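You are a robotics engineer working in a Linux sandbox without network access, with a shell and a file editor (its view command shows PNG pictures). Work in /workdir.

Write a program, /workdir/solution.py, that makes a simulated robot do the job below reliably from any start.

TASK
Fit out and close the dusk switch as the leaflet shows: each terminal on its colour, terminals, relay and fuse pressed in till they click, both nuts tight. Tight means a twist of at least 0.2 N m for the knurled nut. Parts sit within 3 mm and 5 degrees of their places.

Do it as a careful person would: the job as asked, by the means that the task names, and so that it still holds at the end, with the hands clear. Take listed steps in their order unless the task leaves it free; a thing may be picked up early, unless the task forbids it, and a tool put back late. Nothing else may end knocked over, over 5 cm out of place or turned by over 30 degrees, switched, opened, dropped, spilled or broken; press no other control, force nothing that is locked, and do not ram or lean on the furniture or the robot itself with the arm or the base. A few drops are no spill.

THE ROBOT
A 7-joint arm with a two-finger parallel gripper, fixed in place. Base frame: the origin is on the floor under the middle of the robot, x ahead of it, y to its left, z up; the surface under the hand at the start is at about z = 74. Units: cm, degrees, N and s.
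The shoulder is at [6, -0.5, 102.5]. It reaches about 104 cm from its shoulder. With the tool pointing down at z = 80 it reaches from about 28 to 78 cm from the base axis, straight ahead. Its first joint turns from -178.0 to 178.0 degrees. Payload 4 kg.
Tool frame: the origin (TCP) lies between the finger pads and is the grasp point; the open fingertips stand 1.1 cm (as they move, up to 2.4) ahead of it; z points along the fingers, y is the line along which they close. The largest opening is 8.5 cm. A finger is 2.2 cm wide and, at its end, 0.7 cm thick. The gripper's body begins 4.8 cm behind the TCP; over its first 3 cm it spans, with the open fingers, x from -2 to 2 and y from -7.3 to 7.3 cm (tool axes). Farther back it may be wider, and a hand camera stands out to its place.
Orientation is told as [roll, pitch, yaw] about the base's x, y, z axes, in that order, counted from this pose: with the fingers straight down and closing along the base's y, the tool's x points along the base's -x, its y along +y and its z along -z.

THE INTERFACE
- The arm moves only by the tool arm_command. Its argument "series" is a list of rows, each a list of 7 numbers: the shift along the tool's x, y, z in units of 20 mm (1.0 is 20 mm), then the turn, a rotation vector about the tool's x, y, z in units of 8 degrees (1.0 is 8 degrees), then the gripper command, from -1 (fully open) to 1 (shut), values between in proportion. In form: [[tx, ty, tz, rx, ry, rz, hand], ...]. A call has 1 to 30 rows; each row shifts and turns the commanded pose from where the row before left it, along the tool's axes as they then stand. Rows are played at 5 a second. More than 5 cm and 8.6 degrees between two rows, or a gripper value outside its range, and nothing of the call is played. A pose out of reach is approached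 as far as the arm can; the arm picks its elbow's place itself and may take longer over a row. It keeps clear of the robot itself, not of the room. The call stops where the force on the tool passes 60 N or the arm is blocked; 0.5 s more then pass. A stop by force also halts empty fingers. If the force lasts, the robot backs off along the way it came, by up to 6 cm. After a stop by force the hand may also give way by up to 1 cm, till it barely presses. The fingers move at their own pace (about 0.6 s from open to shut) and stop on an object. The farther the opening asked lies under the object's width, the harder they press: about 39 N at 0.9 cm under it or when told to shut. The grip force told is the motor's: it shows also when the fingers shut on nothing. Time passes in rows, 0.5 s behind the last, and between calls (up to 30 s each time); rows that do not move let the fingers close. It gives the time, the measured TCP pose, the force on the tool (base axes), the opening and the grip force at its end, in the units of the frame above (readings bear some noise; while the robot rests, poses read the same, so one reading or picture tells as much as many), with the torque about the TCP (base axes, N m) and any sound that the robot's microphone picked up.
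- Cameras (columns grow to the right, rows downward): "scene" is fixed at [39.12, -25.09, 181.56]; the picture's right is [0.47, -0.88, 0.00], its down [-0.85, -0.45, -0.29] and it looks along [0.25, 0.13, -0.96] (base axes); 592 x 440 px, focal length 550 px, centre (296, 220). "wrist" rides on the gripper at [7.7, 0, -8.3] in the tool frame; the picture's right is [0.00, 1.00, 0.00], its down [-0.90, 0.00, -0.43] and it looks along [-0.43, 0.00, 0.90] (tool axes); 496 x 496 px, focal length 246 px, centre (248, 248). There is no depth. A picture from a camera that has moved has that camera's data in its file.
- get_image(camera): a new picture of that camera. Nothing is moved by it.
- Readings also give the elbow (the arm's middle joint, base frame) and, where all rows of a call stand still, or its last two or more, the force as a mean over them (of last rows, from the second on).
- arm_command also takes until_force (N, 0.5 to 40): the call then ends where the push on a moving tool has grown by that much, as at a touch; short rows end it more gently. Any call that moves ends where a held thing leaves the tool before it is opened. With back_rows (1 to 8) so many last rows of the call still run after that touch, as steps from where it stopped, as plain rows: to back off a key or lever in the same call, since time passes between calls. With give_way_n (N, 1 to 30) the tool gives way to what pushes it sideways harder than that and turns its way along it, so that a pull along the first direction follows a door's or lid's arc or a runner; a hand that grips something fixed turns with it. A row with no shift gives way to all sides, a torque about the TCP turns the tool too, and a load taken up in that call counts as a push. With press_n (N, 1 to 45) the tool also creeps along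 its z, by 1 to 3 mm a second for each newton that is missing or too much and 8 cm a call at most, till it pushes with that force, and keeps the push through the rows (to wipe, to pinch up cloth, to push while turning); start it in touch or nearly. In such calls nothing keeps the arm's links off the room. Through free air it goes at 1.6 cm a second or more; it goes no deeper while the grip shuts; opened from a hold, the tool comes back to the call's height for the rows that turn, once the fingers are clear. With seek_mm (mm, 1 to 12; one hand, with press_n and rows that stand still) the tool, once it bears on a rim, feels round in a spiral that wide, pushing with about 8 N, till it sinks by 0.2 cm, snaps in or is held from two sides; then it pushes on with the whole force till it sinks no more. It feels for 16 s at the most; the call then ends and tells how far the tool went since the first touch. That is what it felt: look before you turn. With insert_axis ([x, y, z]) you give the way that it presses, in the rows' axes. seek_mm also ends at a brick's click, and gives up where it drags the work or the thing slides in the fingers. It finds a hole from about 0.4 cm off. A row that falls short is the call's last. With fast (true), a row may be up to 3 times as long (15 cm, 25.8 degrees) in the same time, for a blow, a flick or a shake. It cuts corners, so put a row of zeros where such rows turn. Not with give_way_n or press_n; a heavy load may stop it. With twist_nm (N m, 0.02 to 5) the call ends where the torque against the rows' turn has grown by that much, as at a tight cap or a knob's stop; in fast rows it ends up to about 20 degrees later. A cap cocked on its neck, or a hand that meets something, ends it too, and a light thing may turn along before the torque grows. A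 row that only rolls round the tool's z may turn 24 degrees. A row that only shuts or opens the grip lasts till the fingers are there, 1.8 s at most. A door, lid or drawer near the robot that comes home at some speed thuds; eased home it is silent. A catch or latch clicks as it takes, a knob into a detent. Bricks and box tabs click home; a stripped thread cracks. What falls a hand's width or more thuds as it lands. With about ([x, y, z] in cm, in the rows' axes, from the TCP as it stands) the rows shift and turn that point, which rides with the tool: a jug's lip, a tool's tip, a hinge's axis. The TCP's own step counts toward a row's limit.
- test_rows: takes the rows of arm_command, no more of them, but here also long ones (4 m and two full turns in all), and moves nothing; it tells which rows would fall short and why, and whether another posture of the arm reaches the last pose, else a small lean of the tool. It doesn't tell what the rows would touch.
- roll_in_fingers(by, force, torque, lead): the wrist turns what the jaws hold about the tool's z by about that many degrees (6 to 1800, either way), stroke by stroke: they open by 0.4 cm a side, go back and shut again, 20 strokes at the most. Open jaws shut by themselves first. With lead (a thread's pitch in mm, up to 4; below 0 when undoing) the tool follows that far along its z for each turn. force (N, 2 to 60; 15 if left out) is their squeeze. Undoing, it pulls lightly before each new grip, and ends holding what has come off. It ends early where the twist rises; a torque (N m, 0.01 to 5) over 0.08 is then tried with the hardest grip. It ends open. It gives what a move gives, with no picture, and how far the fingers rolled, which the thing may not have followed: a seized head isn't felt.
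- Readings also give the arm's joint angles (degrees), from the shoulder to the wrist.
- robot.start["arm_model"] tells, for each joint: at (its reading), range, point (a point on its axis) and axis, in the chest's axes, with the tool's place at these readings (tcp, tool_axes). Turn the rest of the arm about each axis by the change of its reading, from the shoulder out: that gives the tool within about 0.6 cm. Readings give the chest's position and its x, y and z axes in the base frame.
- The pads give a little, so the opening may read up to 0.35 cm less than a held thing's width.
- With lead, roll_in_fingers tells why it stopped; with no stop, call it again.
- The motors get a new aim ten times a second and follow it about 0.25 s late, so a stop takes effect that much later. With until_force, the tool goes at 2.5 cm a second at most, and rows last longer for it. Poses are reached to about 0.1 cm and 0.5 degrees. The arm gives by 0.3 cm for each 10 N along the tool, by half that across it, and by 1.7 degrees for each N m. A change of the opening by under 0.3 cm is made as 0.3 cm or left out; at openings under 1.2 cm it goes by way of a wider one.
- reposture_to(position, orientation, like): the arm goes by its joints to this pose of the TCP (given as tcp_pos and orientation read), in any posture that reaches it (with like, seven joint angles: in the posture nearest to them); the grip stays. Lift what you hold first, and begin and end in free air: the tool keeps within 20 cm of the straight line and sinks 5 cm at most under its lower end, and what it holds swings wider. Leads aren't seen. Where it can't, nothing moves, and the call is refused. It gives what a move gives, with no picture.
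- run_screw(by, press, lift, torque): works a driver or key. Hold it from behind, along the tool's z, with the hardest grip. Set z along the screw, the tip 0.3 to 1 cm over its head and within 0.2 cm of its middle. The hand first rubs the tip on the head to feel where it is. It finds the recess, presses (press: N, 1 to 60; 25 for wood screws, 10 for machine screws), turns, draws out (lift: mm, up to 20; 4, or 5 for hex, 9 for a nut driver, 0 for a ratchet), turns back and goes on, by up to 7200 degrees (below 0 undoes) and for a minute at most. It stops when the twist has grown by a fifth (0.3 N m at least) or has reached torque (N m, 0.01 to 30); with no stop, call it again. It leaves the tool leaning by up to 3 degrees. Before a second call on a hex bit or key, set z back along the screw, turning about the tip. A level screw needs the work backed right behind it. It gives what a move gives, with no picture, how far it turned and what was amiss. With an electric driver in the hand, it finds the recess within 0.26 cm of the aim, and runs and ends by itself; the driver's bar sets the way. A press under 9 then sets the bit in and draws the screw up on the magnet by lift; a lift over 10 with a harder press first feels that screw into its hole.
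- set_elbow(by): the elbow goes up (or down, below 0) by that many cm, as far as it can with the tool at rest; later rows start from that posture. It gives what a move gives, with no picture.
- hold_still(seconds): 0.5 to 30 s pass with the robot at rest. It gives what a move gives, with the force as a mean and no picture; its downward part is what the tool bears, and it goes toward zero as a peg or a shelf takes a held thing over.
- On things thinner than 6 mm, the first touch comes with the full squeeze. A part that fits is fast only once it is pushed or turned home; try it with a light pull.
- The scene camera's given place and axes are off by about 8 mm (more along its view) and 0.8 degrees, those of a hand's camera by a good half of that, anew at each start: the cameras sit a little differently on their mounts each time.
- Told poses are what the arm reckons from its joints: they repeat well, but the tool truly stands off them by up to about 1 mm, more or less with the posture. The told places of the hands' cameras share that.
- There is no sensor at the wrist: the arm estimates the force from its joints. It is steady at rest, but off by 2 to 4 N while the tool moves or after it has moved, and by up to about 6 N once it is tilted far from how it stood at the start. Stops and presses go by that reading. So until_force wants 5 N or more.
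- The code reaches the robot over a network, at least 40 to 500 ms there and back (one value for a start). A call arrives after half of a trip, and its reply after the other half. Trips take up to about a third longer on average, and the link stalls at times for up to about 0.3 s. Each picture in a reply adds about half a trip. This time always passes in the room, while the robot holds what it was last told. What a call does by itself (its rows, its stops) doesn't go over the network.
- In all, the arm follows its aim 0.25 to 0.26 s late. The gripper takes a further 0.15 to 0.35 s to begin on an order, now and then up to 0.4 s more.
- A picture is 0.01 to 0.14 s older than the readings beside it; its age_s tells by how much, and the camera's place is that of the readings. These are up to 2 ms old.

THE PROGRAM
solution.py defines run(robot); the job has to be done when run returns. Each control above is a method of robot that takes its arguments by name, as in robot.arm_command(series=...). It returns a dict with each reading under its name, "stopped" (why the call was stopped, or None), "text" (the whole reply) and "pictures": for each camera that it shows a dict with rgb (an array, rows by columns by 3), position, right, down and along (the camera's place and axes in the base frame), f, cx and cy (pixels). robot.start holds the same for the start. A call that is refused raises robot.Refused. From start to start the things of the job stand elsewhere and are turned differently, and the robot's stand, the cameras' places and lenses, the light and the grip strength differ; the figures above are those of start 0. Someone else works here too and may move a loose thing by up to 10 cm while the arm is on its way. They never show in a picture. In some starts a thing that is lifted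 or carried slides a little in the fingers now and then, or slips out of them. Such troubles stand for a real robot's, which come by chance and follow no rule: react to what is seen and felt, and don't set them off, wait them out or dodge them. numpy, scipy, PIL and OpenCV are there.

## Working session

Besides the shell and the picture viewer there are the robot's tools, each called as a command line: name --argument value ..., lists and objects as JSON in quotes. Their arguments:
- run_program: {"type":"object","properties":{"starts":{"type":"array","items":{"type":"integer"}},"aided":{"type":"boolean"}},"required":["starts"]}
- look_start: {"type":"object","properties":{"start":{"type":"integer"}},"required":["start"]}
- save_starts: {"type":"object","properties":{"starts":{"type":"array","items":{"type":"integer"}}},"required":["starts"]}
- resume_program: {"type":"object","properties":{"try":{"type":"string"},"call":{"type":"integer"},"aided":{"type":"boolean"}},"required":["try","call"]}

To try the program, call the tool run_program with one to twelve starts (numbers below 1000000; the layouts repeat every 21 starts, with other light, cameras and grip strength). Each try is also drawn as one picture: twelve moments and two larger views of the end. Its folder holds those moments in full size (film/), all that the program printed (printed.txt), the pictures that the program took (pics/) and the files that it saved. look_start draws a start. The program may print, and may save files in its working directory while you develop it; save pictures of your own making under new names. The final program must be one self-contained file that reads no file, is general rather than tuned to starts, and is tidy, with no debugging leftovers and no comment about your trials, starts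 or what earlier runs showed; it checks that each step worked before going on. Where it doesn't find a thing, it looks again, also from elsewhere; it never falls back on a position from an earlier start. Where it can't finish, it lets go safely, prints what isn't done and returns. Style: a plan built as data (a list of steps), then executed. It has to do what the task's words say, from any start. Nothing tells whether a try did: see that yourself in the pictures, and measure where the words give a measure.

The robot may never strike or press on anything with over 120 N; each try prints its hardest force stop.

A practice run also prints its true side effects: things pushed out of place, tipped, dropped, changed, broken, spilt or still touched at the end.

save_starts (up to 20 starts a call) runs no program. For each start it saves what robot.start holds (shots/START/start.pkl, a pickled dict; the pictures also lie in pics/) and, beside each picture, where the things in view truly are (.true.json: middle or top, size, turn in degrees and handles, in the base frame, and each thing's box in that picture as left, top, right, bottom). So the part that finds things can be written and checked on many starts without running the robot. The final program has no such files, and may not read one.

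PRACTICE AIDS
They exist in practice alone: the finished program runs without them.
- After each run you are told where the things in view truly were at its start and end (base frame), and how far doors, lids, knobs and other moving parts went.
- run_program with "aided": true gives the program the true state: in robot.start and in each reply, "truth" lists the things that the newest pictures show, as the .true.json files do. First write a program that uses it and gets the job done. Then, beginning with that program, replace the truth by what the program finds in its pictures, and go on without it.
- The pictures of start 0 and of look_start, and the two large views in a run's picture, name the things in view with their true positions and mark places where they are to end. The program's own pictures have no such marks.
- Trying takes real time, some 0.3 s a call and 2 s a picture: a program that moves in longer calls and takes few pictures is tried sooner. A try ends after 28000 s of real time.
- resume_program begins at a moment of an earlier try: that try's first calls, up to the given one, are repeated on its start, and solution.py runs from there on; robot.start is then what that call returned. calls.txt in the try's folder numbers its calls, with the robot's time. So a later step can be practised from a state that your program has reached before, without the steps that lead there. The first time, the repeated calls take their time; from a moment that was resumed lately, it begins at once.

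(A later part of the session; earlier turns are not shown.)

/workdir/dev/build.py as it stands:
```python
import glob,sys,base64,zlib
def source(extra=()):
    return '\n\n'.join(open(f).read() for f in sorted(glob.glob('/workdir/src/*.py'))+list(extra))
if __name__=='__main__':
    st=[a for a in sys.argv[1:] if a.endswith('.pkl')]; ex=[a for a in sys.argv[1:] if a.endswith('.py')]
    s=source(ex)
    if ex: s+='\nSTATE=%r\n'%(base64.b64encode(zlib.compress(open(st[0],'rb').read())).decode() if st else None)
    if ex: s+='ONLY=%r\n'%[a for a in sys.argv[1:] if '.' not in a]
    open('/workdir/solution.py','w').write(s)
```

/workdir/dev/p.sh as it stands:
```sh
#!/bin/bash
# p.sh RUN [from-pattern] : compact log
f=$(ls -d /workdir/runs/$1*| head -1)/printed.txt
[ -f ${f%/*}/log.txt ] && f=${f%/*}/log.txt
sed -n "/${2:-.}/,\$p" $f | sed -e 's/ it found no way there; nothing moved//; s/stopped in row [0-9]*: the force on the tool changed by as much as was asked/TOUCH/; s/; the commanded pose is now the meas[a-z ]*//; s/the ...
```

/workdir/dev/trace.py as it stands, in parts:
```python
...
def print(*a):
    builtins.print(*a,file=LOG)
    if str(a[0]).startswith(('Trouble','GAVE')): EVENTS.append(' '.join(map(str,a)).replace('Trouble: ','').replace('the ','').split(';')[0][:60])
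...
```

```bash
cd /workdir; cat dev/trace.py dev/x1.py dev/xdrop.py dev/env.py dev/ed.py
```

```text
# dev tracing
import pickle,time,base64,zlib
np.set_printoptions(precision=2,suppress=True,linewidth=200)
import builtins,traceback
LOG=open('log.txt','w',buffering=1); EVENTS=[]
def print(*a):
    builtins.print(*a,file=LOG)
    if str(a[0]).startswith(('Trouble','GAVE')): EVENTS.append(' '.join(map(str,a)).replace('Trouble: ','').replace('the ','').split(';')[0][:60])
KNOWN={'stops so far','hardest press of base, trunk or arm so far','clock','tcp_pos','orientation','wrist_force','mean force','moment','gripper_width','finger_force','joint angles','elbow',"joints allow a turn about the tool's z of",'chest position','chest axes'}
class Spy:
    def __init__(s,robot,n=0):
        s.r=robot; s.n=n; s.start=robot.start; s.Refused=robot.Refused; s.verbose=False; s.truth=None
    def __getattr__(s,k):
        def f(**a):
            try: r=getattr(s.r,k)(**a)
            except s.Refused as e:
                print(' REFUSED',k,e,'from',np.round(s.last['joint angles']),np.round(s.last['tcp_pos']),'to',np.round(a.get('like',0)),np.round(a.get('position',0))); raise
            s.n+=1
            if 'tcp_pos' in r: s.last=r
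            if r.get('truth'): s.truth=r['truth']
            odd=[l for l in r['text'].split('\n') if l.strip() and l.split(':')[0] not in KNOWN]
            if (s.verbose or odd) and k!='get_image':
                print(f" #{s.n} {k[:4]}",{q:v for q,v in a.items() if q not in('series','like','position','orientation','insert_axis')} or '',np.array(r['tcp_pos']),'F',np.round(r['wrist_force']),'w',r['gripper_width'],' / '.join(odd).split('; the commanded')[0][:200] if len(odd)==1 else ' / '.join(o[:170] for o in odd))
            return r
        return f
def overlay(view,items,centre,s=3,half=70):
    c=view.pixels(np.array(centre,float)); A=np.array([[s,0,(half-c[0])*s],[0,s,(half-c[1])*s]])
    im=cv2.warpAffine(np.clip(view.rgb*(0.7+0.3*view.free[...,None]),0,255).astype('u1'),A,(int(2*half*s),int(2*half*s)),flags=cv2.INTER_CUBIC)
    for (sh,T),col in zip(items,[(255,0,255),(0,255,255)]):
        for u in view.pixels(apply(T,sh.seen_from(apply(inv(T),view.eye))[0]))@A[:,:2].T+A[:,2]: cv2.circle(im,tuple(np.round(np.clip(u,-1e4,1e4)).astype(int)),1,col,-1)
    return im
def true_near(spy,p,word):
    c=[x for x in spy.truth or [] if word in x['name']]
    x=min(c,key=lambda x:np.linalg.norm(p-x['centre']),default=None)
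    return f"true{np.array(x['centre'])-p} tilt{x['tilt']}" if x else ''
def wrap(cls,name,after=None,before=None):
    f=getattr(cls,name)
    def g(self,*a,**k):
        b=before(self,*a,**k) if before else None
        r=f(self,*a,**k)
        if after: after(self,r,b,*a,**k)
        return r
    setattr(cls,name,g)
def keep_view(self,r,b): self.last=r
wrap(Arm,'picture',keep_view)
def after_sight(self,r,b,part,move,host=None):
    a=self.arm; T=a.tool@a.load.pose; sp=a.robot; v=a.last
    d=a.load.pose@inv(b[0]); m=f"#{sp.n} sight {part.name} d{(a.load.pose-b[0])[:3,3]} ry{np.degrees(Rotation.from_matrix(d[:3,:3]).as_rotvec()[1]):.1f} e{edge_support(part.kind.shape,T,[v]):.2f} {true_near(sp,apply(T,part.kind.shape.middle),part.name.split()[-1])}/{lean(T):.0f}"
    it=[(part.kind.shape,T)]
    if host:
        h=self.world.things[host]; it.append((h.shape,h.pose)); m+=f" host d{(h.pose-b[1])[:3,3]} {heading(h.pose[:3,0])-heading(b[1][:3,0]):.1f} e{edge_support(h.shape,h.pose,[v],[Thing('',part.kind.shape,T),*self.world.others(host)]):.2f}"
    print(m); cv2.imwrite(f'ov_{sp.n:04d}.png',overlay(v,it,T[:3,3],*((3,70) if part.name!='lid' else (1.2,175)))[...,::-1])
    pickle.dump(dict(told=v.told,seat=v.camera.seat,grey=v.camera.grey,rgb=v.rgb.astype('u1'),tool=v.tool,opening=a.opening,f=v.f,centre=v.centre,before=b[0],after=a.load.pose,part=part.name,host=host,world={k:t.pose for k,t in self.world.things.items()},truth=sp.truth),open(f'sight_{sp.n:04d}.pkl','wb'))
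wrap(Hand,'sight',after_sight,lambda self,part,move,host=None:(self.arm.load.pose.copy(),self.world.things[host].pose.copy() if host else None))
def after_plan(self,m,b,part,seats):
    T=self.world.things[part.name].pose
    if not m: print('plan none: drag',part.name); EVENTS.append('drag'); return
    print(f"plan {part.name} at{T[:3,3]} lean{lean(T):.0f} w{m.width:.1f}/{m.opening:.1f}/{m.release:.1f} tilt {lean(T@m.grasp@DOWN):.0f}>{lean(m.goal@m.grasp@DOWN):.0f} goal{m.goal[:3,3]} lean{lean(m.goal):.0f}",'FINAL'*m.final+'PINCH'*m.pinch,'%.0fs'%(time.process_time()-b))
wrap(Planner,'next_move',after_plan,lambda *a:time.process_time())
def save(job,tag):
    a=job.arm; n=a.robot.n
    pickle.dump(dict(n=n,world={k:t.pose for k,t in job.world.things.items()},seat=a.camera.seat,grey=a.camera.grey,asked=a.asked,load=a.load and (a.load.name,a.load.pose),fitted=job.scout.world.fitted,bays=job.scout.bays,start={k:v for k,v in job.first.items() if k not in('pictures','truth','text')}),open(f'state_{n}.pkl','wb'))
    print(f'== {tag} #{n} clock {a.reading["clock"]:.0f} cpu {time.process_time():.0f}')
ALL={'case':CASE,'leaflet':LEAFLET,**BOARDS,**{k:p.kind.shape for k,p in PARTS.items()}}
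def make(robot,state=None):
    spy=Spy(robot)
    if state:
        st=pickle.loads(zlib.decompress(base64.b64decode(state))); spy.start=st['start']; spy.n=st['n']
    job=Job(spy); job.first=spy.start
    if state:
        a=job.arm; a.reading=robot.start if 'tcp_pos' in robot.start else a.reading
        for k,T in st['world'].items(): job.world.put(k,ALL[k],T)
        job.world.middle=st['world']['case'][:3,3]
        a.camera.seat,a.camera.grey,a.asked=st['seat'],st['grey'],st['asked']; job.scout.world.fitted,job.scout.bays=dict(st['fitted']),st['bays']
        if st['load']: a.load=Thing(st['load'][0],ALL[st['load'][0]],st['load'][1])
    return job

def after_inspect(self,r,b,part):
    t=self.world.things.get(part.name); sp=self.arm.robot
    if t is None: print(f'#{sp.n} inspect {part.name} GONE from {b[:3,3]}'); return
    c=self.world.things['case'].pose; loc=(inv(c)@t.pose)[:3,3]
    m=refit(part.kind,part.colour,t.pose,t.views,self.world,[part.name],(0,)*6)[0]
    print(f"#{sp.n} inspect {part.name} m{m:.2f}/{len(t.views)} d{(t.pose-b)[:3,3]} lean{lean(t.pose):.1f}",f'incase{loc} yaw{heading((inv(c)@t.pose)[:3,0]):.1f}' if np.abs(loc[:2]).max()<8 else '',true_near(sp,apply(t.pose,part.kind.shape.middle),part.name.split()[-1]))
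    cv2.imwrite(f'in_{sp.n:04d}.png',np.hstack([overlay(v,[(t.shape,t.pose)],t.pose[:3,3],*((2.5,45) if part.name!='lid' else (1,150))) for v in t.views[:4]])[...,::-1])
wrap(Scout,'inspect',after_inspect,lambda self,part:self.world.things[part.name].pose.copy())

def before_still(self,name,views):
    if name=='closing board':
        c=self.world.things['case']; s,T=best_fit(CASE,[c.pose],views,blockers=self.world.others('case')); print(f'#{self.arm.robot.n} round: case support {s:.2f}',np.round(gap(T,c.pose),2),'missing',[p.name for p in self.world.missing()] if len(self.world.missing())<8 else 'all')
wrap(Scout,'track',None,before_still)
def after_ident(self,r,b,colour,spot,views=()):
    sp=self.arm.robot; new=[k for k in self.world.things if k not in b]
    print(f'#{sp.n} identify {colour} {spot}',*[f"{k} lean{lean(self.world.things[k].pose):.0f} {true_near(sp,apply(self.world.things[k].pose,PARTS[k].kind.shape.middle),k.split()[-1])}" for k in new] or ['no'])
wrap(Scout,'identify',after_ident,lambda self,*a,**k:set(self.world.things))
DROPS=False; PARTS_GONE=set()
def vd(v): return {k:(x.astype('u1') if k=='rgb' else x) for k,x in vars(v).items() if k not in('tints','camera','novelty')}
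def dump(scout,tag,**k):
    a=scout.arm; pickle.dump(dict(k,world={n:t.pose for n,t in scout.world.things.items()},fitted=dict(scout.world.fitted),seat=a.camera.seat,grey=a.camera.grey,truth=a.robot.truth,missing=[p.name for p in scout.world.missing()]),open(f'{tag}_{a.robot.n:04d}.pkl','wb'))
def run_(robot):
    job=make(robot,STATE); a=job.arm; sp=a.robot
    def loud(on): return lambda self,*x,**k:setattr(sp,'verbose',on)
    def after_align(self,r,b,part,move,host,h): sp.verbose=bool(host); sp.ref=r[:3,3]; sp.verbose and print('  goal tool',r[:3,3])
    wrap(Hand,'align',after_align,loud(False)); wrap(Hand,'let_go',loud(False)); wrap(Hand,'recover',None,loud(False))
    wrap(Hand,'press',loud(False),loud(True))
    def ch(self,part,move):
        if not -.15<a.opening-move.width<.15: print('  hold',a.opening,move.width,a.reading['finger_force'])
    wrap(Hand,'check_hold',None,ch)
    wrap(Job,'screw_on',None,loud(True))
    wrap(Job,'do',lambda self,r,b,step:save(job,step.part.name))
    if DROPS: arm_drops(job)
    if STATE: job.scout.view_case()
    if not STATE:
        a.go_home(); job.persist(job.scout.survey); print(job.scout.bays,[p.name for p in job.scout.world.missing()]); save(job,'survey')
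    for step in make_plan(job.scout.bays):
        if (not ONLY or step.part.name.split()[-1] in ONLY) and step.part.name not in job.scout.world.fitted and not (job.persist(functools.partial(job.do,step)) and job.persist(job.scout.view_case)):
            print('GAVE UP',step.part.name)
            break
            with contextlib.suppress(Trouble): job.hand.recover(); job.scout.view_case()
            PARTS_GONE.add(step.part.name); job.world.things.pop(step.part.name,None)
    job.withdraw(); builtins.print('fitted',len(job.scout.world.fitted),'calls',sp.n,'clock',a.reading['clock'],'cpu',time.process_time())
def run(robot):
    try: run_(robot)
    except Exception as e: print(traceback.format_exc()); builtins.print('CRASH',repr(e))
    builtins.print(' | '.join(EVENTS)[:600])
DROPS=True; ATTEMPTS=4; MOST_BUMPS=6
def arm_drops(job):
    a=job.arm; sp=a.robot; rng=np.random.default_rng(int(abs(sp.start['tcp_pos'][0])*1000)+1); seen=set()
    miss=World.missing; World.missing=lambda self:[p for p in miss(self) if p.name not in PARTS_GONE]
    fetch=Planner.fetch; dragged=set()
    def f(self,part,T):
        if part.name not in dragged and part.name=='fuse' and self.world.over_case(T[:3,3]): dragged.add(part.name); return None
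        return fetch(self,part,T)
    Planner.fetch=f
    def before(self,part,move,host):
        if move.final and part.name not in seen:
            seen.add(part.name)
            if rng.random()<{'lid':.8,'fuse':.8,'first nut':.6,'second nut':.6,'black terminal':.6}.get(part.name,.2):
                self.carry(move,part.kind.entry+0.4)
                a.line(shift(*rng.normal(size=2)*(1.2 if part.name=='fuse' else 2.0),1)@a.tool); a.grip(a.opening+1.5); a.rest(5); a.load=None; a.rise(6)
                print('DROP',part.name); raise Trouble('DROP '+part.name)
                refs=job.world.things['case'].views; now=[]
                for r in refs: a.travel(r.tool); now.append(a.picture())
                word=part.name.split()[-1]; known=[t.pose[:3,3] for t in job.world.others() if t.name in PARTS and t.name.endswith(word)]
                c=[x for x in sp.truth or [] if word in x['name'] and all(np.linalg.norm(k-x['centre'])>.7 for k in known)]
                x=min(c,key=lambda x:np.linalg.norm(job.world.middle-x['centre']),default=None); close=[]
                if x:
                    print(f"DROP {part.name} incase",apply(inv(job.world.things['case'].pose),x['centre']),'tilt',x['tilt'])
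                    close=list(itertools.islice(job.scout.close_ups(np.array(x['centre']),17 if word!='lid' else 28),4))
                else: print('DROP',part.name,'unseen')
                dump(job.scout,'drop',part=part.name,refs=[vd(v) for v in refs],now=[vd(v) for v in now],close=[vd(v) for v in close],true=x,start={k:v for k,v in job.first.items() if k not in('pictures','truth','text')})
                raise Trouble('DROP '+part.name)
    wrap(Hand,'insert',None,before)
import sys,pickle,glob,json,time,os; sys.path.insert(0,'/workdir/dev')
import build; open('/tmp/sol_dev.py','w').write(build.source()); sys.path.insert(0,'/tmp')
sys.dont_write_bytecode=True
from sol_dev import *
import sol_dev as S
from mont import mont
np.set_printoptions(precision=2,suppress=True,linewidth=170)
def draw(view,items,s=3,half=60,centre=None):
    c=view.pixels(items[0][1][:3,3] if centre is None else np.array(centre,float))
    A=np.array([[s,0,(half-c[0])*s],[0,s,(half-c[1])*s]])
    im=cv2.warpAffine(np.clip(view.rgb*(0.75+0.25*view.free[...,None]),0,255).astype('u1'),A,(int(2*half*s),int(2*half*s)),flags=cv2.INTER_CUBIC)
    for sh,T in items:
        P,_=sh.seen_from(apply(inv(T),view.eye))
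        for u in view.pixels(apply(T,P))@A[:,:2].T+A[:,2]:
            cv2.circle(im,tuple(np.round(np.clip(u,-1e4,1e4)).astype(int)),0 if s<4 else 1,(255,0,255),-1)
    return im
def loadrun(d,cam=None):
    log,truth=pickle.load(open(d+'/log.pkl','rb')); cam=cam or Camera()
    F=sorted(glob.glob(d+'/pics/*wrist.png'))[1:]; assert len(F)==len(log),(len(F),len(log))
    class Lazy(dict):
        def __missing__(s,k):
            p=json.load(open(s['f'][:-4]+'.json')); p['rgb']=cv2.imread(s['f'])[...,::-1].copy()
            s['v']=View(p,cam,s['tool'],s['opening']); return s['v']
    return [Lazy(l,f=f) for l,f in zip(log,F)],truth,cam
RUNS=sorted(glob.glob('/workdir/runs/00[56]_start*'),key=lambda d:int(d.split('start')[1]))
SHAPES={'case':CASE,'leaflet':LEAFLET,'lid':LID,'electrics board':ELECTRICS_BOARD,'closing board':CLOSING_BOARD}
def setup(d):
    L,tr,cam=loadrun(d); seat,grey,P=pickle.load(open('/workdir/dev/big.pkl','rb'))[d]; cam.seat,cam.grey=seat,grey
    w=World()
    for k,T in P.items(): w.put(k,SHAPES[k],T)
    w.middle=P['case'][:3,3]
    return L,tr,cam,w
NAMES={'rail terminal':(TERMINAL_KIND,['red','yellow','black']),'plug-in relay':(RELAY_KIND,['blue']),'plug-in fuse':(FUSE_KIND,['green']),'slide-in grommet':(GROMMET_KIND,['black']),'knurled nut':(NUT_KIND,['yellow'])}

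def pic(f,cam,opening=2.4):
    p=json.load(open(f[:-4]+'.json')); p['rgb']=cv2.imread(f)[...,::-1].copy()
    T=pose(Rotation.from_matrix(np.array([p['right'],p['down'],p['along']]).T).as_matrix(),p['position'])
    return View(p,cam,T@inv(CAMERA_IN_TOOL),opening)
def state(f):
    st=pickle.load(open(f,'rb')); cam=Camera(); cam.seat,cam.grey=st['seat'],st['grey']; w=World()
    for k,T in st['world'].items(): w.put(k,{**SHAPES,**{k:p.kind.shape for k,p in PARTS.items()}}[k],T)
    w.middle=st['world']['case'][:3,3]; return st,cam,w
def sub(p,*pairs):
    p='/workdir/'+p; s=open(p).read()
    for a,b in zip(pairs[::2],pairs[1::2]):
        assert s.count(a)==1,(p,a,s.count(a)); s=s.replace(a,b)
    open(p,'w').write(s)
def between(p,a,b,new):
    p='/workdir/'+p; s=open(p).read(); assert s.count(a)==1,(a,s.count(a)); i=s.index(a); j=s.index(b,i+1) if b else len(s)
    open(p,'w').write(s[:i]+new+s[j:])
```

```bash
cd /workdir; W=220 dev/p.sh 024_start4 "DROP lid" | head -60; echo ------; W=220 dev/p.sh 024_start8 "DROP lid" | head -60
```

```text
DROP lid
Trouble: DROP lid
#1576 inspect lid GONE from [21.99 33.99 80.2]
#1597 inspect lid GONE from [55.81 -7.6 78.01]
#1615 inspect lid GONE from [63.87 3.66 74.78]
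#1636 inspect lid GONE from [55.74 -7.36 78.1]
Trouble: the lid isn't where it was
#1698 inspect lid GONE from [89.53 -19.1 73.77]
#1728 inspect lid GONE from [63.24 -16.35 84.27]
#1762 inspect lid GONE from [56.63 5.5 71.83]
#1795 inspect lid GONE from [81.52 -15.75 77.55]
Trouble: the lid isn't where it was
#1833 inspect lid GONE from [89.63 -17.97 71.06]
#1854 inspect lid GONE from [56.23 1.83 75.78]
 REFUSED reposture_to from [-55. 34. -2. 90. -31. 61. 49.] [47. -31. 92.] to [8. 26. 148. 139. -20. 76. -155.] [8. -13. 96.]
 REFUSED reposture_to from [-24. 29. 72. 114. -24. 68. -54.] [14. -30. 92.] to [8. 26. 148. 139. -20. 76. -155.] [8. -13. 96.]
 REFUSED reposture_to from [-8. 29. 110. 127. -23. 72. -103.] [6. -21. 96.] to [8. 26. 148. 139. -20. 76. -155.] [8. -13. 96.]
 REFUSED reposture_to from [-8. 29. 110. 127. -23. 72. -103.] [6. -21. 96.] to [11. 30. 159. 128. -14. 92. -152.] [7. -11. 103.]
 REFUSED reposture_to from [-8. 29. 110. 127. -23. 72. -103.] [6. -21. 96.] to [12. 30. 175. 117. -5. 105. -143.] [4. -6. 110.]
 REFUSED reposture_to from [-2. 31. 142. 122. -15. 90. -120.] [3. -15. 104.] to [12. 30. 175. 117. -5. 105. -143.] [4. -6. 110.]
 REFUSED reposture_to from [-23. 15. 0. 88. -0. 77. -53.] [44. -16. 105.] to [8. 26. 148. 139. -20. 76. -155.] [8. -13. 96.]
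 REFUSED reposture_to from [-7. 20. 73. 114. -9. 76. -105.] [15. -23. 98.] to [8. 26. 148. 139. -20. 76. -155.] [8. -13. 96.]
 REFUSED reposture_to from [-1. 25. 111. 126. -16. 77. -128.] [8. -18. 97.] to [8. 26. 148. 139. -20. 76. -155.] [8. -13. 96.]
 REFUSED reposture_to from [-22. 15. 2. 88. -1. 77. -52.] [44. -16. 105.] to [8. 26. 148. 139. -20. 76. -155.] [8. -13. 96.]
 REFUSED reposture_to from [-8. 20. 74. 113. -10. 76. -104.] [15. -24. 98.] to [8. 26. 148. 139. -20. 76. -155.] [8. -13. 96.]
 REFUSED reposture_to from [-1. 26. 112. 126. -16. 77. -126.] [8. -18. 97.] to [8. 26. 148. 139. -20. 76. -155.] [8. -13. 96.]
 REFUSED reposture_to from [-23. 15. -0. 88. 0. 77. -53.] [44. -16. 105.] to [8. 26. 148. 139. -20. 76. -155.] [8. -13. 96.]
 REFUSED reposture_to from [-8. 20. 73. 114. -10. 76. -105.] [15. -23. 98.] to [8. 26. 148. 139. -20. 76. -155.] [8. -13. 96.]
 REFUSED reposture_to from [-1. 25. 111. 126. -16. 77. -127.] [8. -18. 97.] to [8. 26. 148. 139. -20. 76. -155.] [8. -13. 96.]
 REFUSED reposture_to from [-22. 15. 2. 88. -0. 77. 0.] [44. -16. 105.] to [8. 26. 148. 139. -20. 76. -155.] [8. -13. 96.]
 REFUSED reposture_to from [-7. 20. 74. 113. -10. 76. -78.] [15. -24. 98.] to [8. 26. 148. 139. -20. 76. -155.] [8. -13. 96.]
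 REFUSED reposture_to from [1. 22. 111. 126. -14. 76. -118.] [8. -18. 97.] to [8. 26. 148. 139. -20. 76. -155.] [8. -13. 96.]
 REFUSED reposture_to from [-22. 15. 1. 88. -0. 77. 0.] [44. -16. 105.] to [8. 26. 148. 139. -20. 76. -155.] [8. -13. 96.]
 REFUSED reposture_to from [-8. 20. 73. 113. -10. 76. -78.] [15. -24. 98.] to [8. 26. 148. 139. -20. 76. -155.] [8. -13. 96.]
 REFUSED reposture_to from [2. 22. 111. 126. -14. 76. -118.] [8. -18. 97.] to [8. 26. 148. 139. -20. 76. -155.] [8. -13. 96.]
 REFUSED reposture_to from [-24. 15. -1. 88. 0. 77. 0.] [44. -16. 105.] to [8. 26. 148. 139. -20. 76. -155.] [8. -13. 96.]
 REFUSED reposture_to from [-7. 20. 74. 114. -10. 76. -78.] [15. -24. 97.] to [8. 26. 148. 139. -20. 76. -155.] [8. -13. 96.]
 REFUSED reposture_to from [2. 22. 111. 126. -14. 75. -118.] [8. -18. 97.] to [8. 26. 148. 139. -20. 76. -155.] [8. -13. 96.]
 REFUSED reposture_to from [2. 22. 111. 126. -14. 75. -118.] [8. -18. 97.] to [-3. 30. 144. 139. -22. 80. -147.] [8. -13. 96.]
 REFUSED reposture_to from [2. 22. 111. 126. -14. 75. -118.] [8. -18. 97.] to [1. 33. 156. 128. -15. 94. -145.] [7. -11. 103.]
 REFUSED reposture_to from [2. 22. 111. 126. -14. 75. -118.] [8. -18. 97.] to [6. 30. 172. 117. -5. 105. -139.] [4. -6. 110.]
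 REFUSED reposture_to from [2. 27. 142. 122. -10. 91. -127.] [3. -13. 104.] to [6. 30. 172. 117. -5. 105. -139.] [4. -6. 110.]
 REFUSED reposture_to from [14. 25. 131. 118. -10. 90. -114.] [7. -16. 104.] to [-3. 30. 144. 139. -22. 80. -147.] [8. -13. 96.]
 REFUSED reposture_to from [14. 25. 131. 118. -10. 90. -114.] [7. -16. 104.] to [1. 33. 156. 128. -15. 94. -145.] [7. -11. 103.]
 REFUSED reposture_to from [14. 25. 131. 118. -10. 90. -114.] [7. -16. 104.] to [6. 30. 172. 117. -5. 105. -139.] [4. -6. 110.]
 REFUSED reposture_to from [37. 24. 157. 112. -0. 102. -114.] [4. -10. 111.] to [-3. 30. 144. 139. -22. 80. -147.] [8. -13. 96.]
 REFUSED reposture_to from [37. 24. 157. 112. -0. 102. -113.] [4. -10. 111.] to [1. 33. 156. 128. -15. 94. -145.] [7. -11. 103.]
 REFUSED reposture_to from [37. 24. 157. 112. -0. 102. -113.] [4. -10. 111.] to [6. 30. 172. 117. -5. 105. -139.] [4. -6. 110.]
 REFUSED reposture_to from [37. 24. 157. 112. -0. 102. -113.] [4. -10. 111.] to [-12. 35. 142. 139. -23. 84. -139.] [8. -13. 96.]
 REFUSED reposture_to from [37. 24. 157. 112. -0. 102. -113.] [4. -10. 111.] to [-7. 36. 154. 128. -16. 97. -139.] [7. -11. 103.]
 REFUSED reposture_to from [37. 24. 157. 112. -0. 102. -113.] [4. -10. 111.] to [-0. 31. 170. 117. -5. 106. -134.] [4. -6. 110.]
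 REFUSED reposture_to from [37. 24. 157. 112. -0. 102. -113.] [4. -10. 111.] to [20. 32. 152. 138. -22. 75. -145.] [9. -15. 97.]
 REFUSED reposture_to from [17. 36. 161. 127. -17. 92. -140.] [8. -13. 104.] to [20. 32. 152. 138. -22. 75. -145.] [9. -15. 97.]
 REFUSED reposture_to from [14. 36. 175. 116. -8. 105. -128.] [5. -8. 111.] to [20. 32. 152. 138. -22. 75. -145.] [9. -15. 97.]
 REFUSED reposture_to from [14. 36. 175. 116. -8. 105. -128.] [5. -8. 111.] to [32. 28. 157. 138. -19. 71. -154.] [9. -15. 97.]
 REFUSED reposture_to from [28. 34. 164. 127. -16. 89. -148.] [8. -13. 104.] to [32. 28. 157. 138. -19. 71. -154.] [9. -15. 97.]
 REFUSED reposture_to from [14. 36. 175. 116. -8. 105. -128.] [5. -8. 111.] to [32. 28. 157. 138. -19. 71. -154.] [9. -15. 97.]
 REFUSED reposture_to from [14. 36. 175. 116. -8. 105. -128.] [5. -8. 111.] to [10. 36. 150. 138. -24. 79. -137.] [9. -15. 97.]
 REFUSED reposture_to from [14. 36. 175. 116. -8. 105. -128.] [5. -8. 111.] to [14. 37. 161. 127. -18. 93. -137.] [8. -13. 104.]
 REFUSED reposture_to from [14. 36. 175. 116. -8. 105. -128.] [5. -8. 111.] to [10. 36. 150. 138. -24. 79. -137.] [9. -15. 97.]
------
DROP lid
Trouble: DROP lid
#1178 inspect lid GONE from [84.35 -4.31 77.59]
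#1208 inspect lid GONE from [68.2 -3.27 80.83]
#1256 inspect lid GONE from [85.39 -7.52 76.75]
Trouble: the lid isn't where it was
#1291 inspect lid GONE from [85.87 -4.95 80.28]
#1324 inspect lid GONE from [90.26 -2.2 75.01]
#1369 inspect lid GONE from [79.43 -7.31 79.72]
Trouble: the lid isn't where it was
#1407 inspect lid GONE from [85.04 -7.83 77.28]
#1437 inspect lid GONE from [85.31 -6.96 77.79]
#1482 inspect lid GONE from [79.35 -7.32 79.99]
Trouble: the lid isn't where it was
GAVE UP lid
```

```bash
cd /workdir; W=220 dev/p.sh 024_start11 "DROP fuse" | head -60; echo ------; W=220 dev/p.sh 024_start19 "DROP second grommet" | head -60; ls runs/024_start4 | head -30; ls runs/024_start4/pics | wc -l
```

```text
DROP fuse
Trouble: DROP fuse
#867 round: case support 0.77 [0.05 0.65] missing ['fuse']
#887 identify green [60.4 -9.6 77.2] fuse lean90 true[0.04 0.11 0.01] tilt90
#895 inspect fuse m0.98/2 d[0.03 0.02 -0.07] lean90.4 incase[5.25 -2.35 2.77] yaw0.7 true[0.01 0.1 0.07] tilt90
plan none: drag fuse
Trouble: there is no way to grip the fuse
#909 round: case support 0.73 [0.04 0.35] missing []
#916 inspect fuse m0.97/2 d[-0.01 -0.03 0.02] lean90.3 incase[5.22 -2.35 2.78] yaw0.5 true[0.02 0.13 0.06] tilt90
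plan none: drag fuse
Trouble: there is no way to grip the fuse
#930 round: case support 0.68 [0.09 0.41] missing []
#937 inspect fuse m0.98/2 d[-0.01 0. 0.04] lean90.2 incase[5.21 -2.34 2.82] yaw0.3 true[0.03 0.12 0.02] tilt90
plan none: drag fuse
Trouble: there is no way to grip the fuse
GAVE UP fuse
------
DROP second grommet
Trouble: DROP second grommet
#1075 round: case support 0.88 [0.11 0.04] missing ['second grommet']
#1084 identify black [29.2 -45.6 74.9] no
#1093 identify black [27.2 2.8 74.9] no
#1102 identify black [31.6 -49.6 75.7] no
#1111 identify black [34.4 -42.4 74.9] no
#1121 identify black [80.8 -21.6 75.7] no
#1139 identify black [60. -26.4 77.2] second grommet lean0 true[0.05 0.01 0.01] tilt0
#1147 inspect second grommet m0.82/2 d[0.02 0.02 -0.06] lean0.0 incase[-5.6 -0.15 2.6] yaw179.5 true[0.03 -0.01 0.07] tilt0
plan none: drag second grommet
Trouble: there is no way to grip the second grommet
#1158 round: case support 0.85 [0.11 0.11] missing []
#1164 inspect second grommet m0.94/2 d[-0.01 -0.01 0.06] lean0.0 incase[-5.59 -0.15 2.66] yaw179.7 true[0.04 -0. 0.01] tilt0
plan none: drag second grommet
Trouble: there is no way to grip the second grommet
#1175 round: case support 0.87 [0.11 0.04] missing []
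#1181 inspect second grommet m0.96/2 d[0. -0. 0.] lean0.0 incase[-5.58 -0.15 2.66] yaw179.7 true[0.04 0. 0.01] tilt0
plan none: drag second grommet
Trouble: there is no way to grip the second grommet
GAVE UP second grommet
calls.txt
film
film.png
in_0037.png
in_0127.png
in_0161.png
in_0194.png
in_0278.png
in_0309.png
in_0349.png
in_0391.png
in_0424.png
in_0491.png
in_0535.png
in_0576.png
in_0605.png
in_0674.png
in_0703.png
in_0769.png
in_0806.png
in_0847.png
in_0915.png
in_0960.png
in_1001.png
in_1069.png
in_1091.png
in_1120.png
in_1171.png
in_1220.png
in_1248.png
908
```

```bash
cd /workdir; ls runs/024_start4/film runs/024_start8/film; W=220 dev/p.sh 024_start4 "DROP lid" | grep -v REFUSED | tail -20; grep -n "get_image" runs/024_start4/calls.txt | awk -F: '{print $0}' | sed -n '1,3p'; ls runs/024_start4/pics | tail -5; ls runs/024_start8/pics | tail -3
```

```text
runs/024_start4/film:
00_0s.png
01_85s.png
02_172s.png
03_391s.png
04_615s.png
05_949s.png
06_1306s.png
07_1605s.png
08_1981s.png
09_2731s.png
10_3370s.png
11_4047s.png

runs/024_start8/film:
00_0s.png
01_92s.png
02_181s.png
03_274s.png
04_435s.png
05_698s.png
06_1079s.png
07_1405s.png
08_1731s.png
09_2026s.png
10_2517s.png
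11_3018s.png
DROP lid
Trouble: DROP lid
#1576 inspect lid GONE from [21.99 33.99 80.2]
#1597 inspect lid GONE from [55.81 -7.6 78.01]
#1615 inspect lid GONE from [63.87 3.66 74.78]
#1636 inspect lid GONE from [55.74 -7.36 78.1]
Trouble: the lid isn't where it was
#1698 inspect lid GONE from [89.53 -19.1 73.77]
#1728 inspect lid GONE from [63.24 -16.35 84.27]
#1762 inspect lid GONE from [56.63 5.5 71.83]
#1795 inspect lid GONE from [81.52 -15.75 77.55]
Trouble: the lid isn't where it was
#1833 inspect lid GONE from [89.63 -17.97 71.06]
#1854 inspect lid GONE from [56.23 1.83 75.78]
#1934 inspect lid GONE from [20.7 -15.5 80.]
#1982 inspect lid GONE from [17.83 41.76 75.86]
Trouble: the lid isn't where it was
GAVE UP lid
4:4 7.6 s get_image
7:7 10.8 s get_image
10:10 26.8 s get_image
988_wrist.png
994_wrist.json
994_wrist.png
997_wrist.json
997_wrist.png
989_wrist.png
998_wrist.json
998_wrist.png
```

```bash
cd /workdir/dev; cat mont.py; cat > /tmp/m.py <<'E'
from env import *
def pics(run,lo,hi):
    F=glob.glob(f'/workdir/runs/{run}/pics/*wrist.png'); F=sorted(F,key=lambda f:int(os.path.basename(f).split('_')[0]))
    return [f for f in F if lo<=int(os.path.basename(f).split('_')[0])<=hi]
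for run,lo,hi in(('024_start4',1545,1640),('024_start8',1150,1215)):
    F=pics(run,lo,hi); print(run,[os.path.basename(f)[:-10] for f in F])
    ims=[cv2.resize(cv2.imread(f),(248,248),interpolation=cv2.INTER_AREA) for f in F][:24]
    for im,f in zip(ims,F): cv2.putText(im,os.path.basename(f)[:-10],(3,14),0,.5,(0,0,255),1)
    while len(ims)%6: ims.append(ims[0]*0)
    cv2.imwrite(f'/tmp/{run}.png',np.vstack([np.hstack(ims[i:i+6]) for i in range(0,len(ims),6)]))
E
cp /tmp/m.py m_tmp.py; python3 m_tmp.py
```

```text
import sys
from PIL import Image
def mont(files,out,cols=3,scale=1,crop=None):
    ims=[Image.open(f).convert('RGB') if isinstance(f,str) else Image.fromarray(f) for f in files]
    if crop: ims=[i.crop(crop) for i in ims]
    ims=[i.resize((int(i.width*scale),int(i.height*scale)),Image.LANCZOS) for i in ims]
    w=max(i.width for i in ims);h=max(i.height for i in ims)
    M=Image.new('RGB',(w*min(cols,len(ims)),h*((len(ims)+cols-1)//cols)))
    for i,im in enumerate(ims): M.paste(im,((i%cols)*w,(i//cols)*h))
    M.save(out)
if __name__=='__main__':
    import argparse
    p=argparse.ArgumentParser();p.add_argument('f',nargs='+');p.add_argument('-o',default='/tmp/m.png');p.add_argument('-c',type=int,default=3);p.add_argument('-s',type=float,default=1);p.add_argument('-x',type=int,nargs=4)
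    a=p.parse_args();mont(a.f,a.o,a.c,a.s,a.x)
024_start4 ['1546', '1550', '1553', '1557', '1560', '1563', '1566', '1569', '1575', '1583', '1590', '1597', '1600', '1605', '1614', '1624', '1627', '1630', '1633', '1637', '1640']
024_start8 ['1151', '1157', '1163', '1173', '1177', '1180', '1184', '1187', '1191', '1194', '1197', '1202', '1209']
```

View /tmp/024_start4.png

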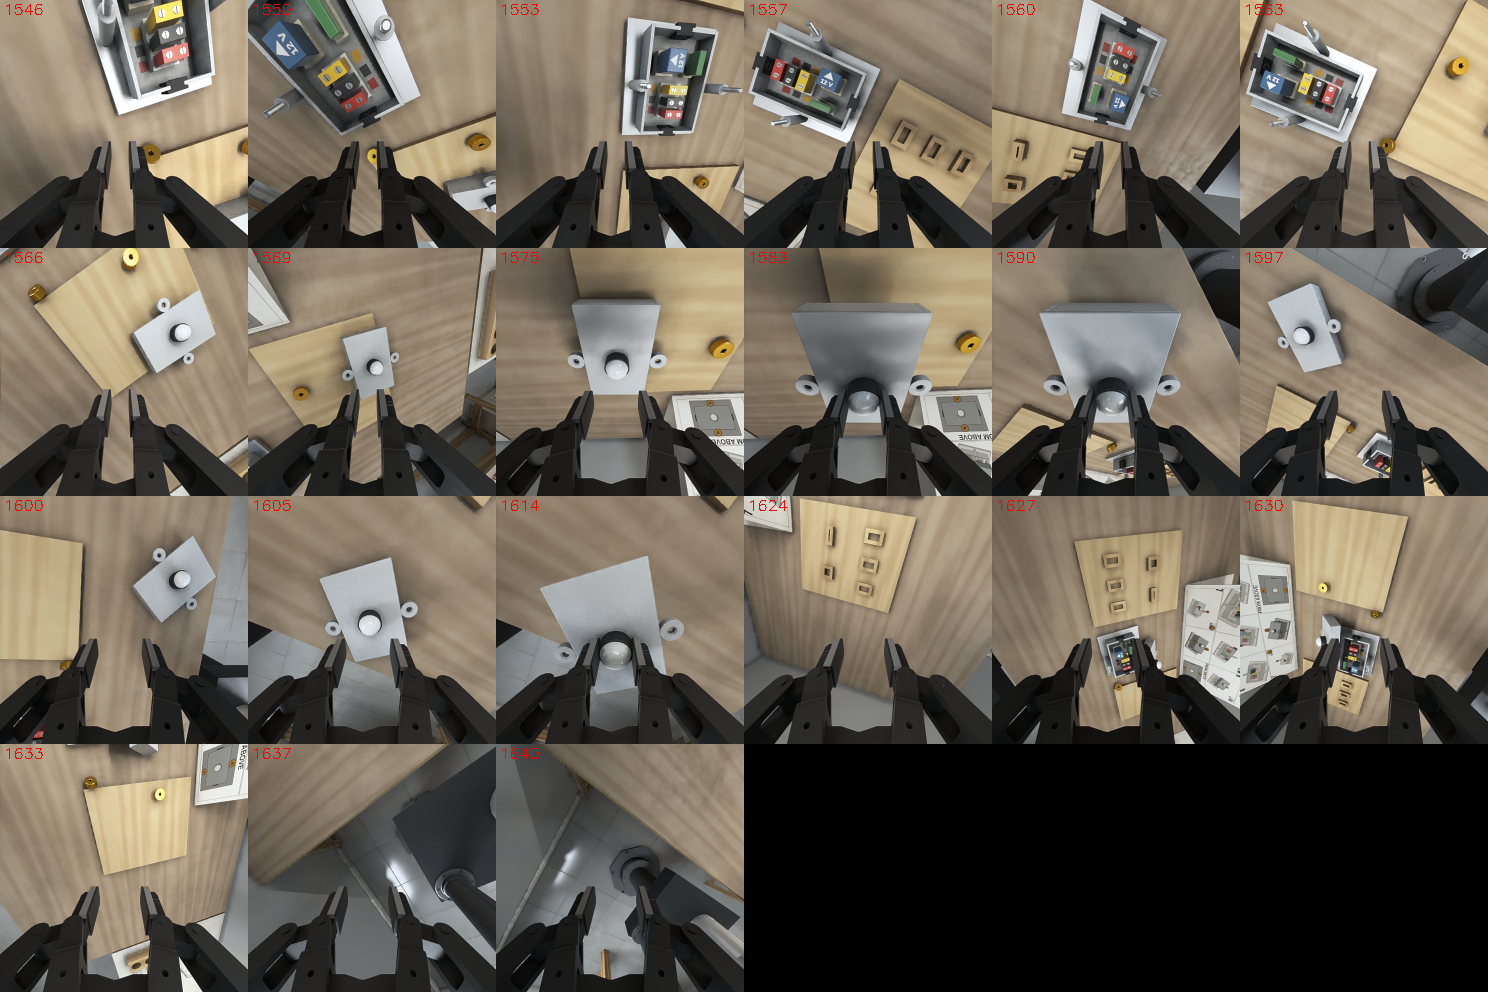

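View /tmp/024_start8.png

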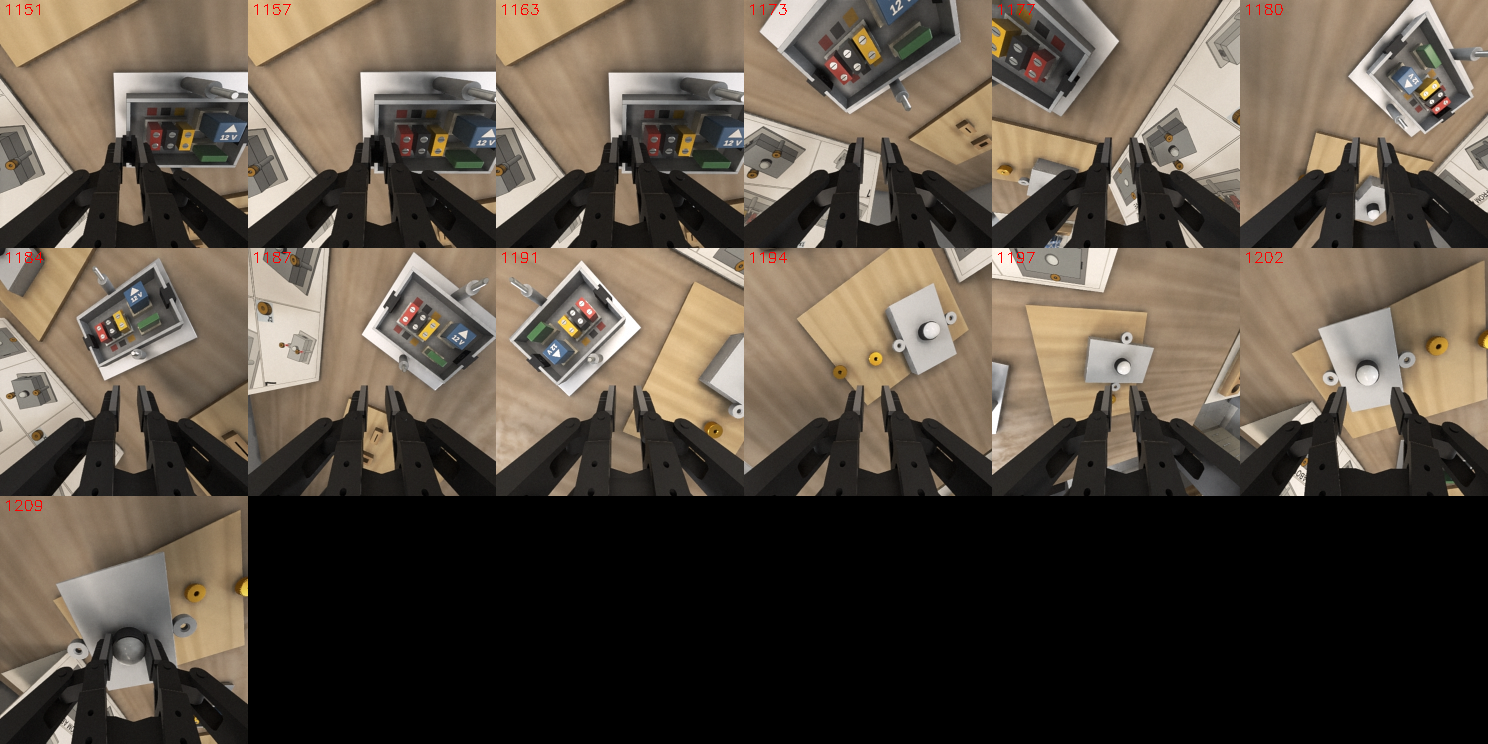

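```bash
cd /workdir/dev; sed -i "s/for run,lo,hi in.*/for run,lo,hi in(('024_start4',1644,1700),('024_start8',1215,1275)):/; s/(248,248)/(330,330)/; s/\[:24\]/[:12]/; s/%6/%4/; s/i+6/i+4/; s/len(ims),6/len(ims),4/" m_tmp.py; python3 m_tmp.py
```

```text
024_start4 ['1647', '1650', '1653', '1656', '1659', '1662', '1665', '1668', '1671', '1674', '1677', '1680', '1683', '1686', '1689', '1692', '1695', '1698']
024_start8 ['1219', '1222', '1225', '1228', '1232', '1235', '1238', '1241', '1244', '1247', '1250', '1253', '1256', '1259', '1262', '1265', '1268', '1271', '1274']
```

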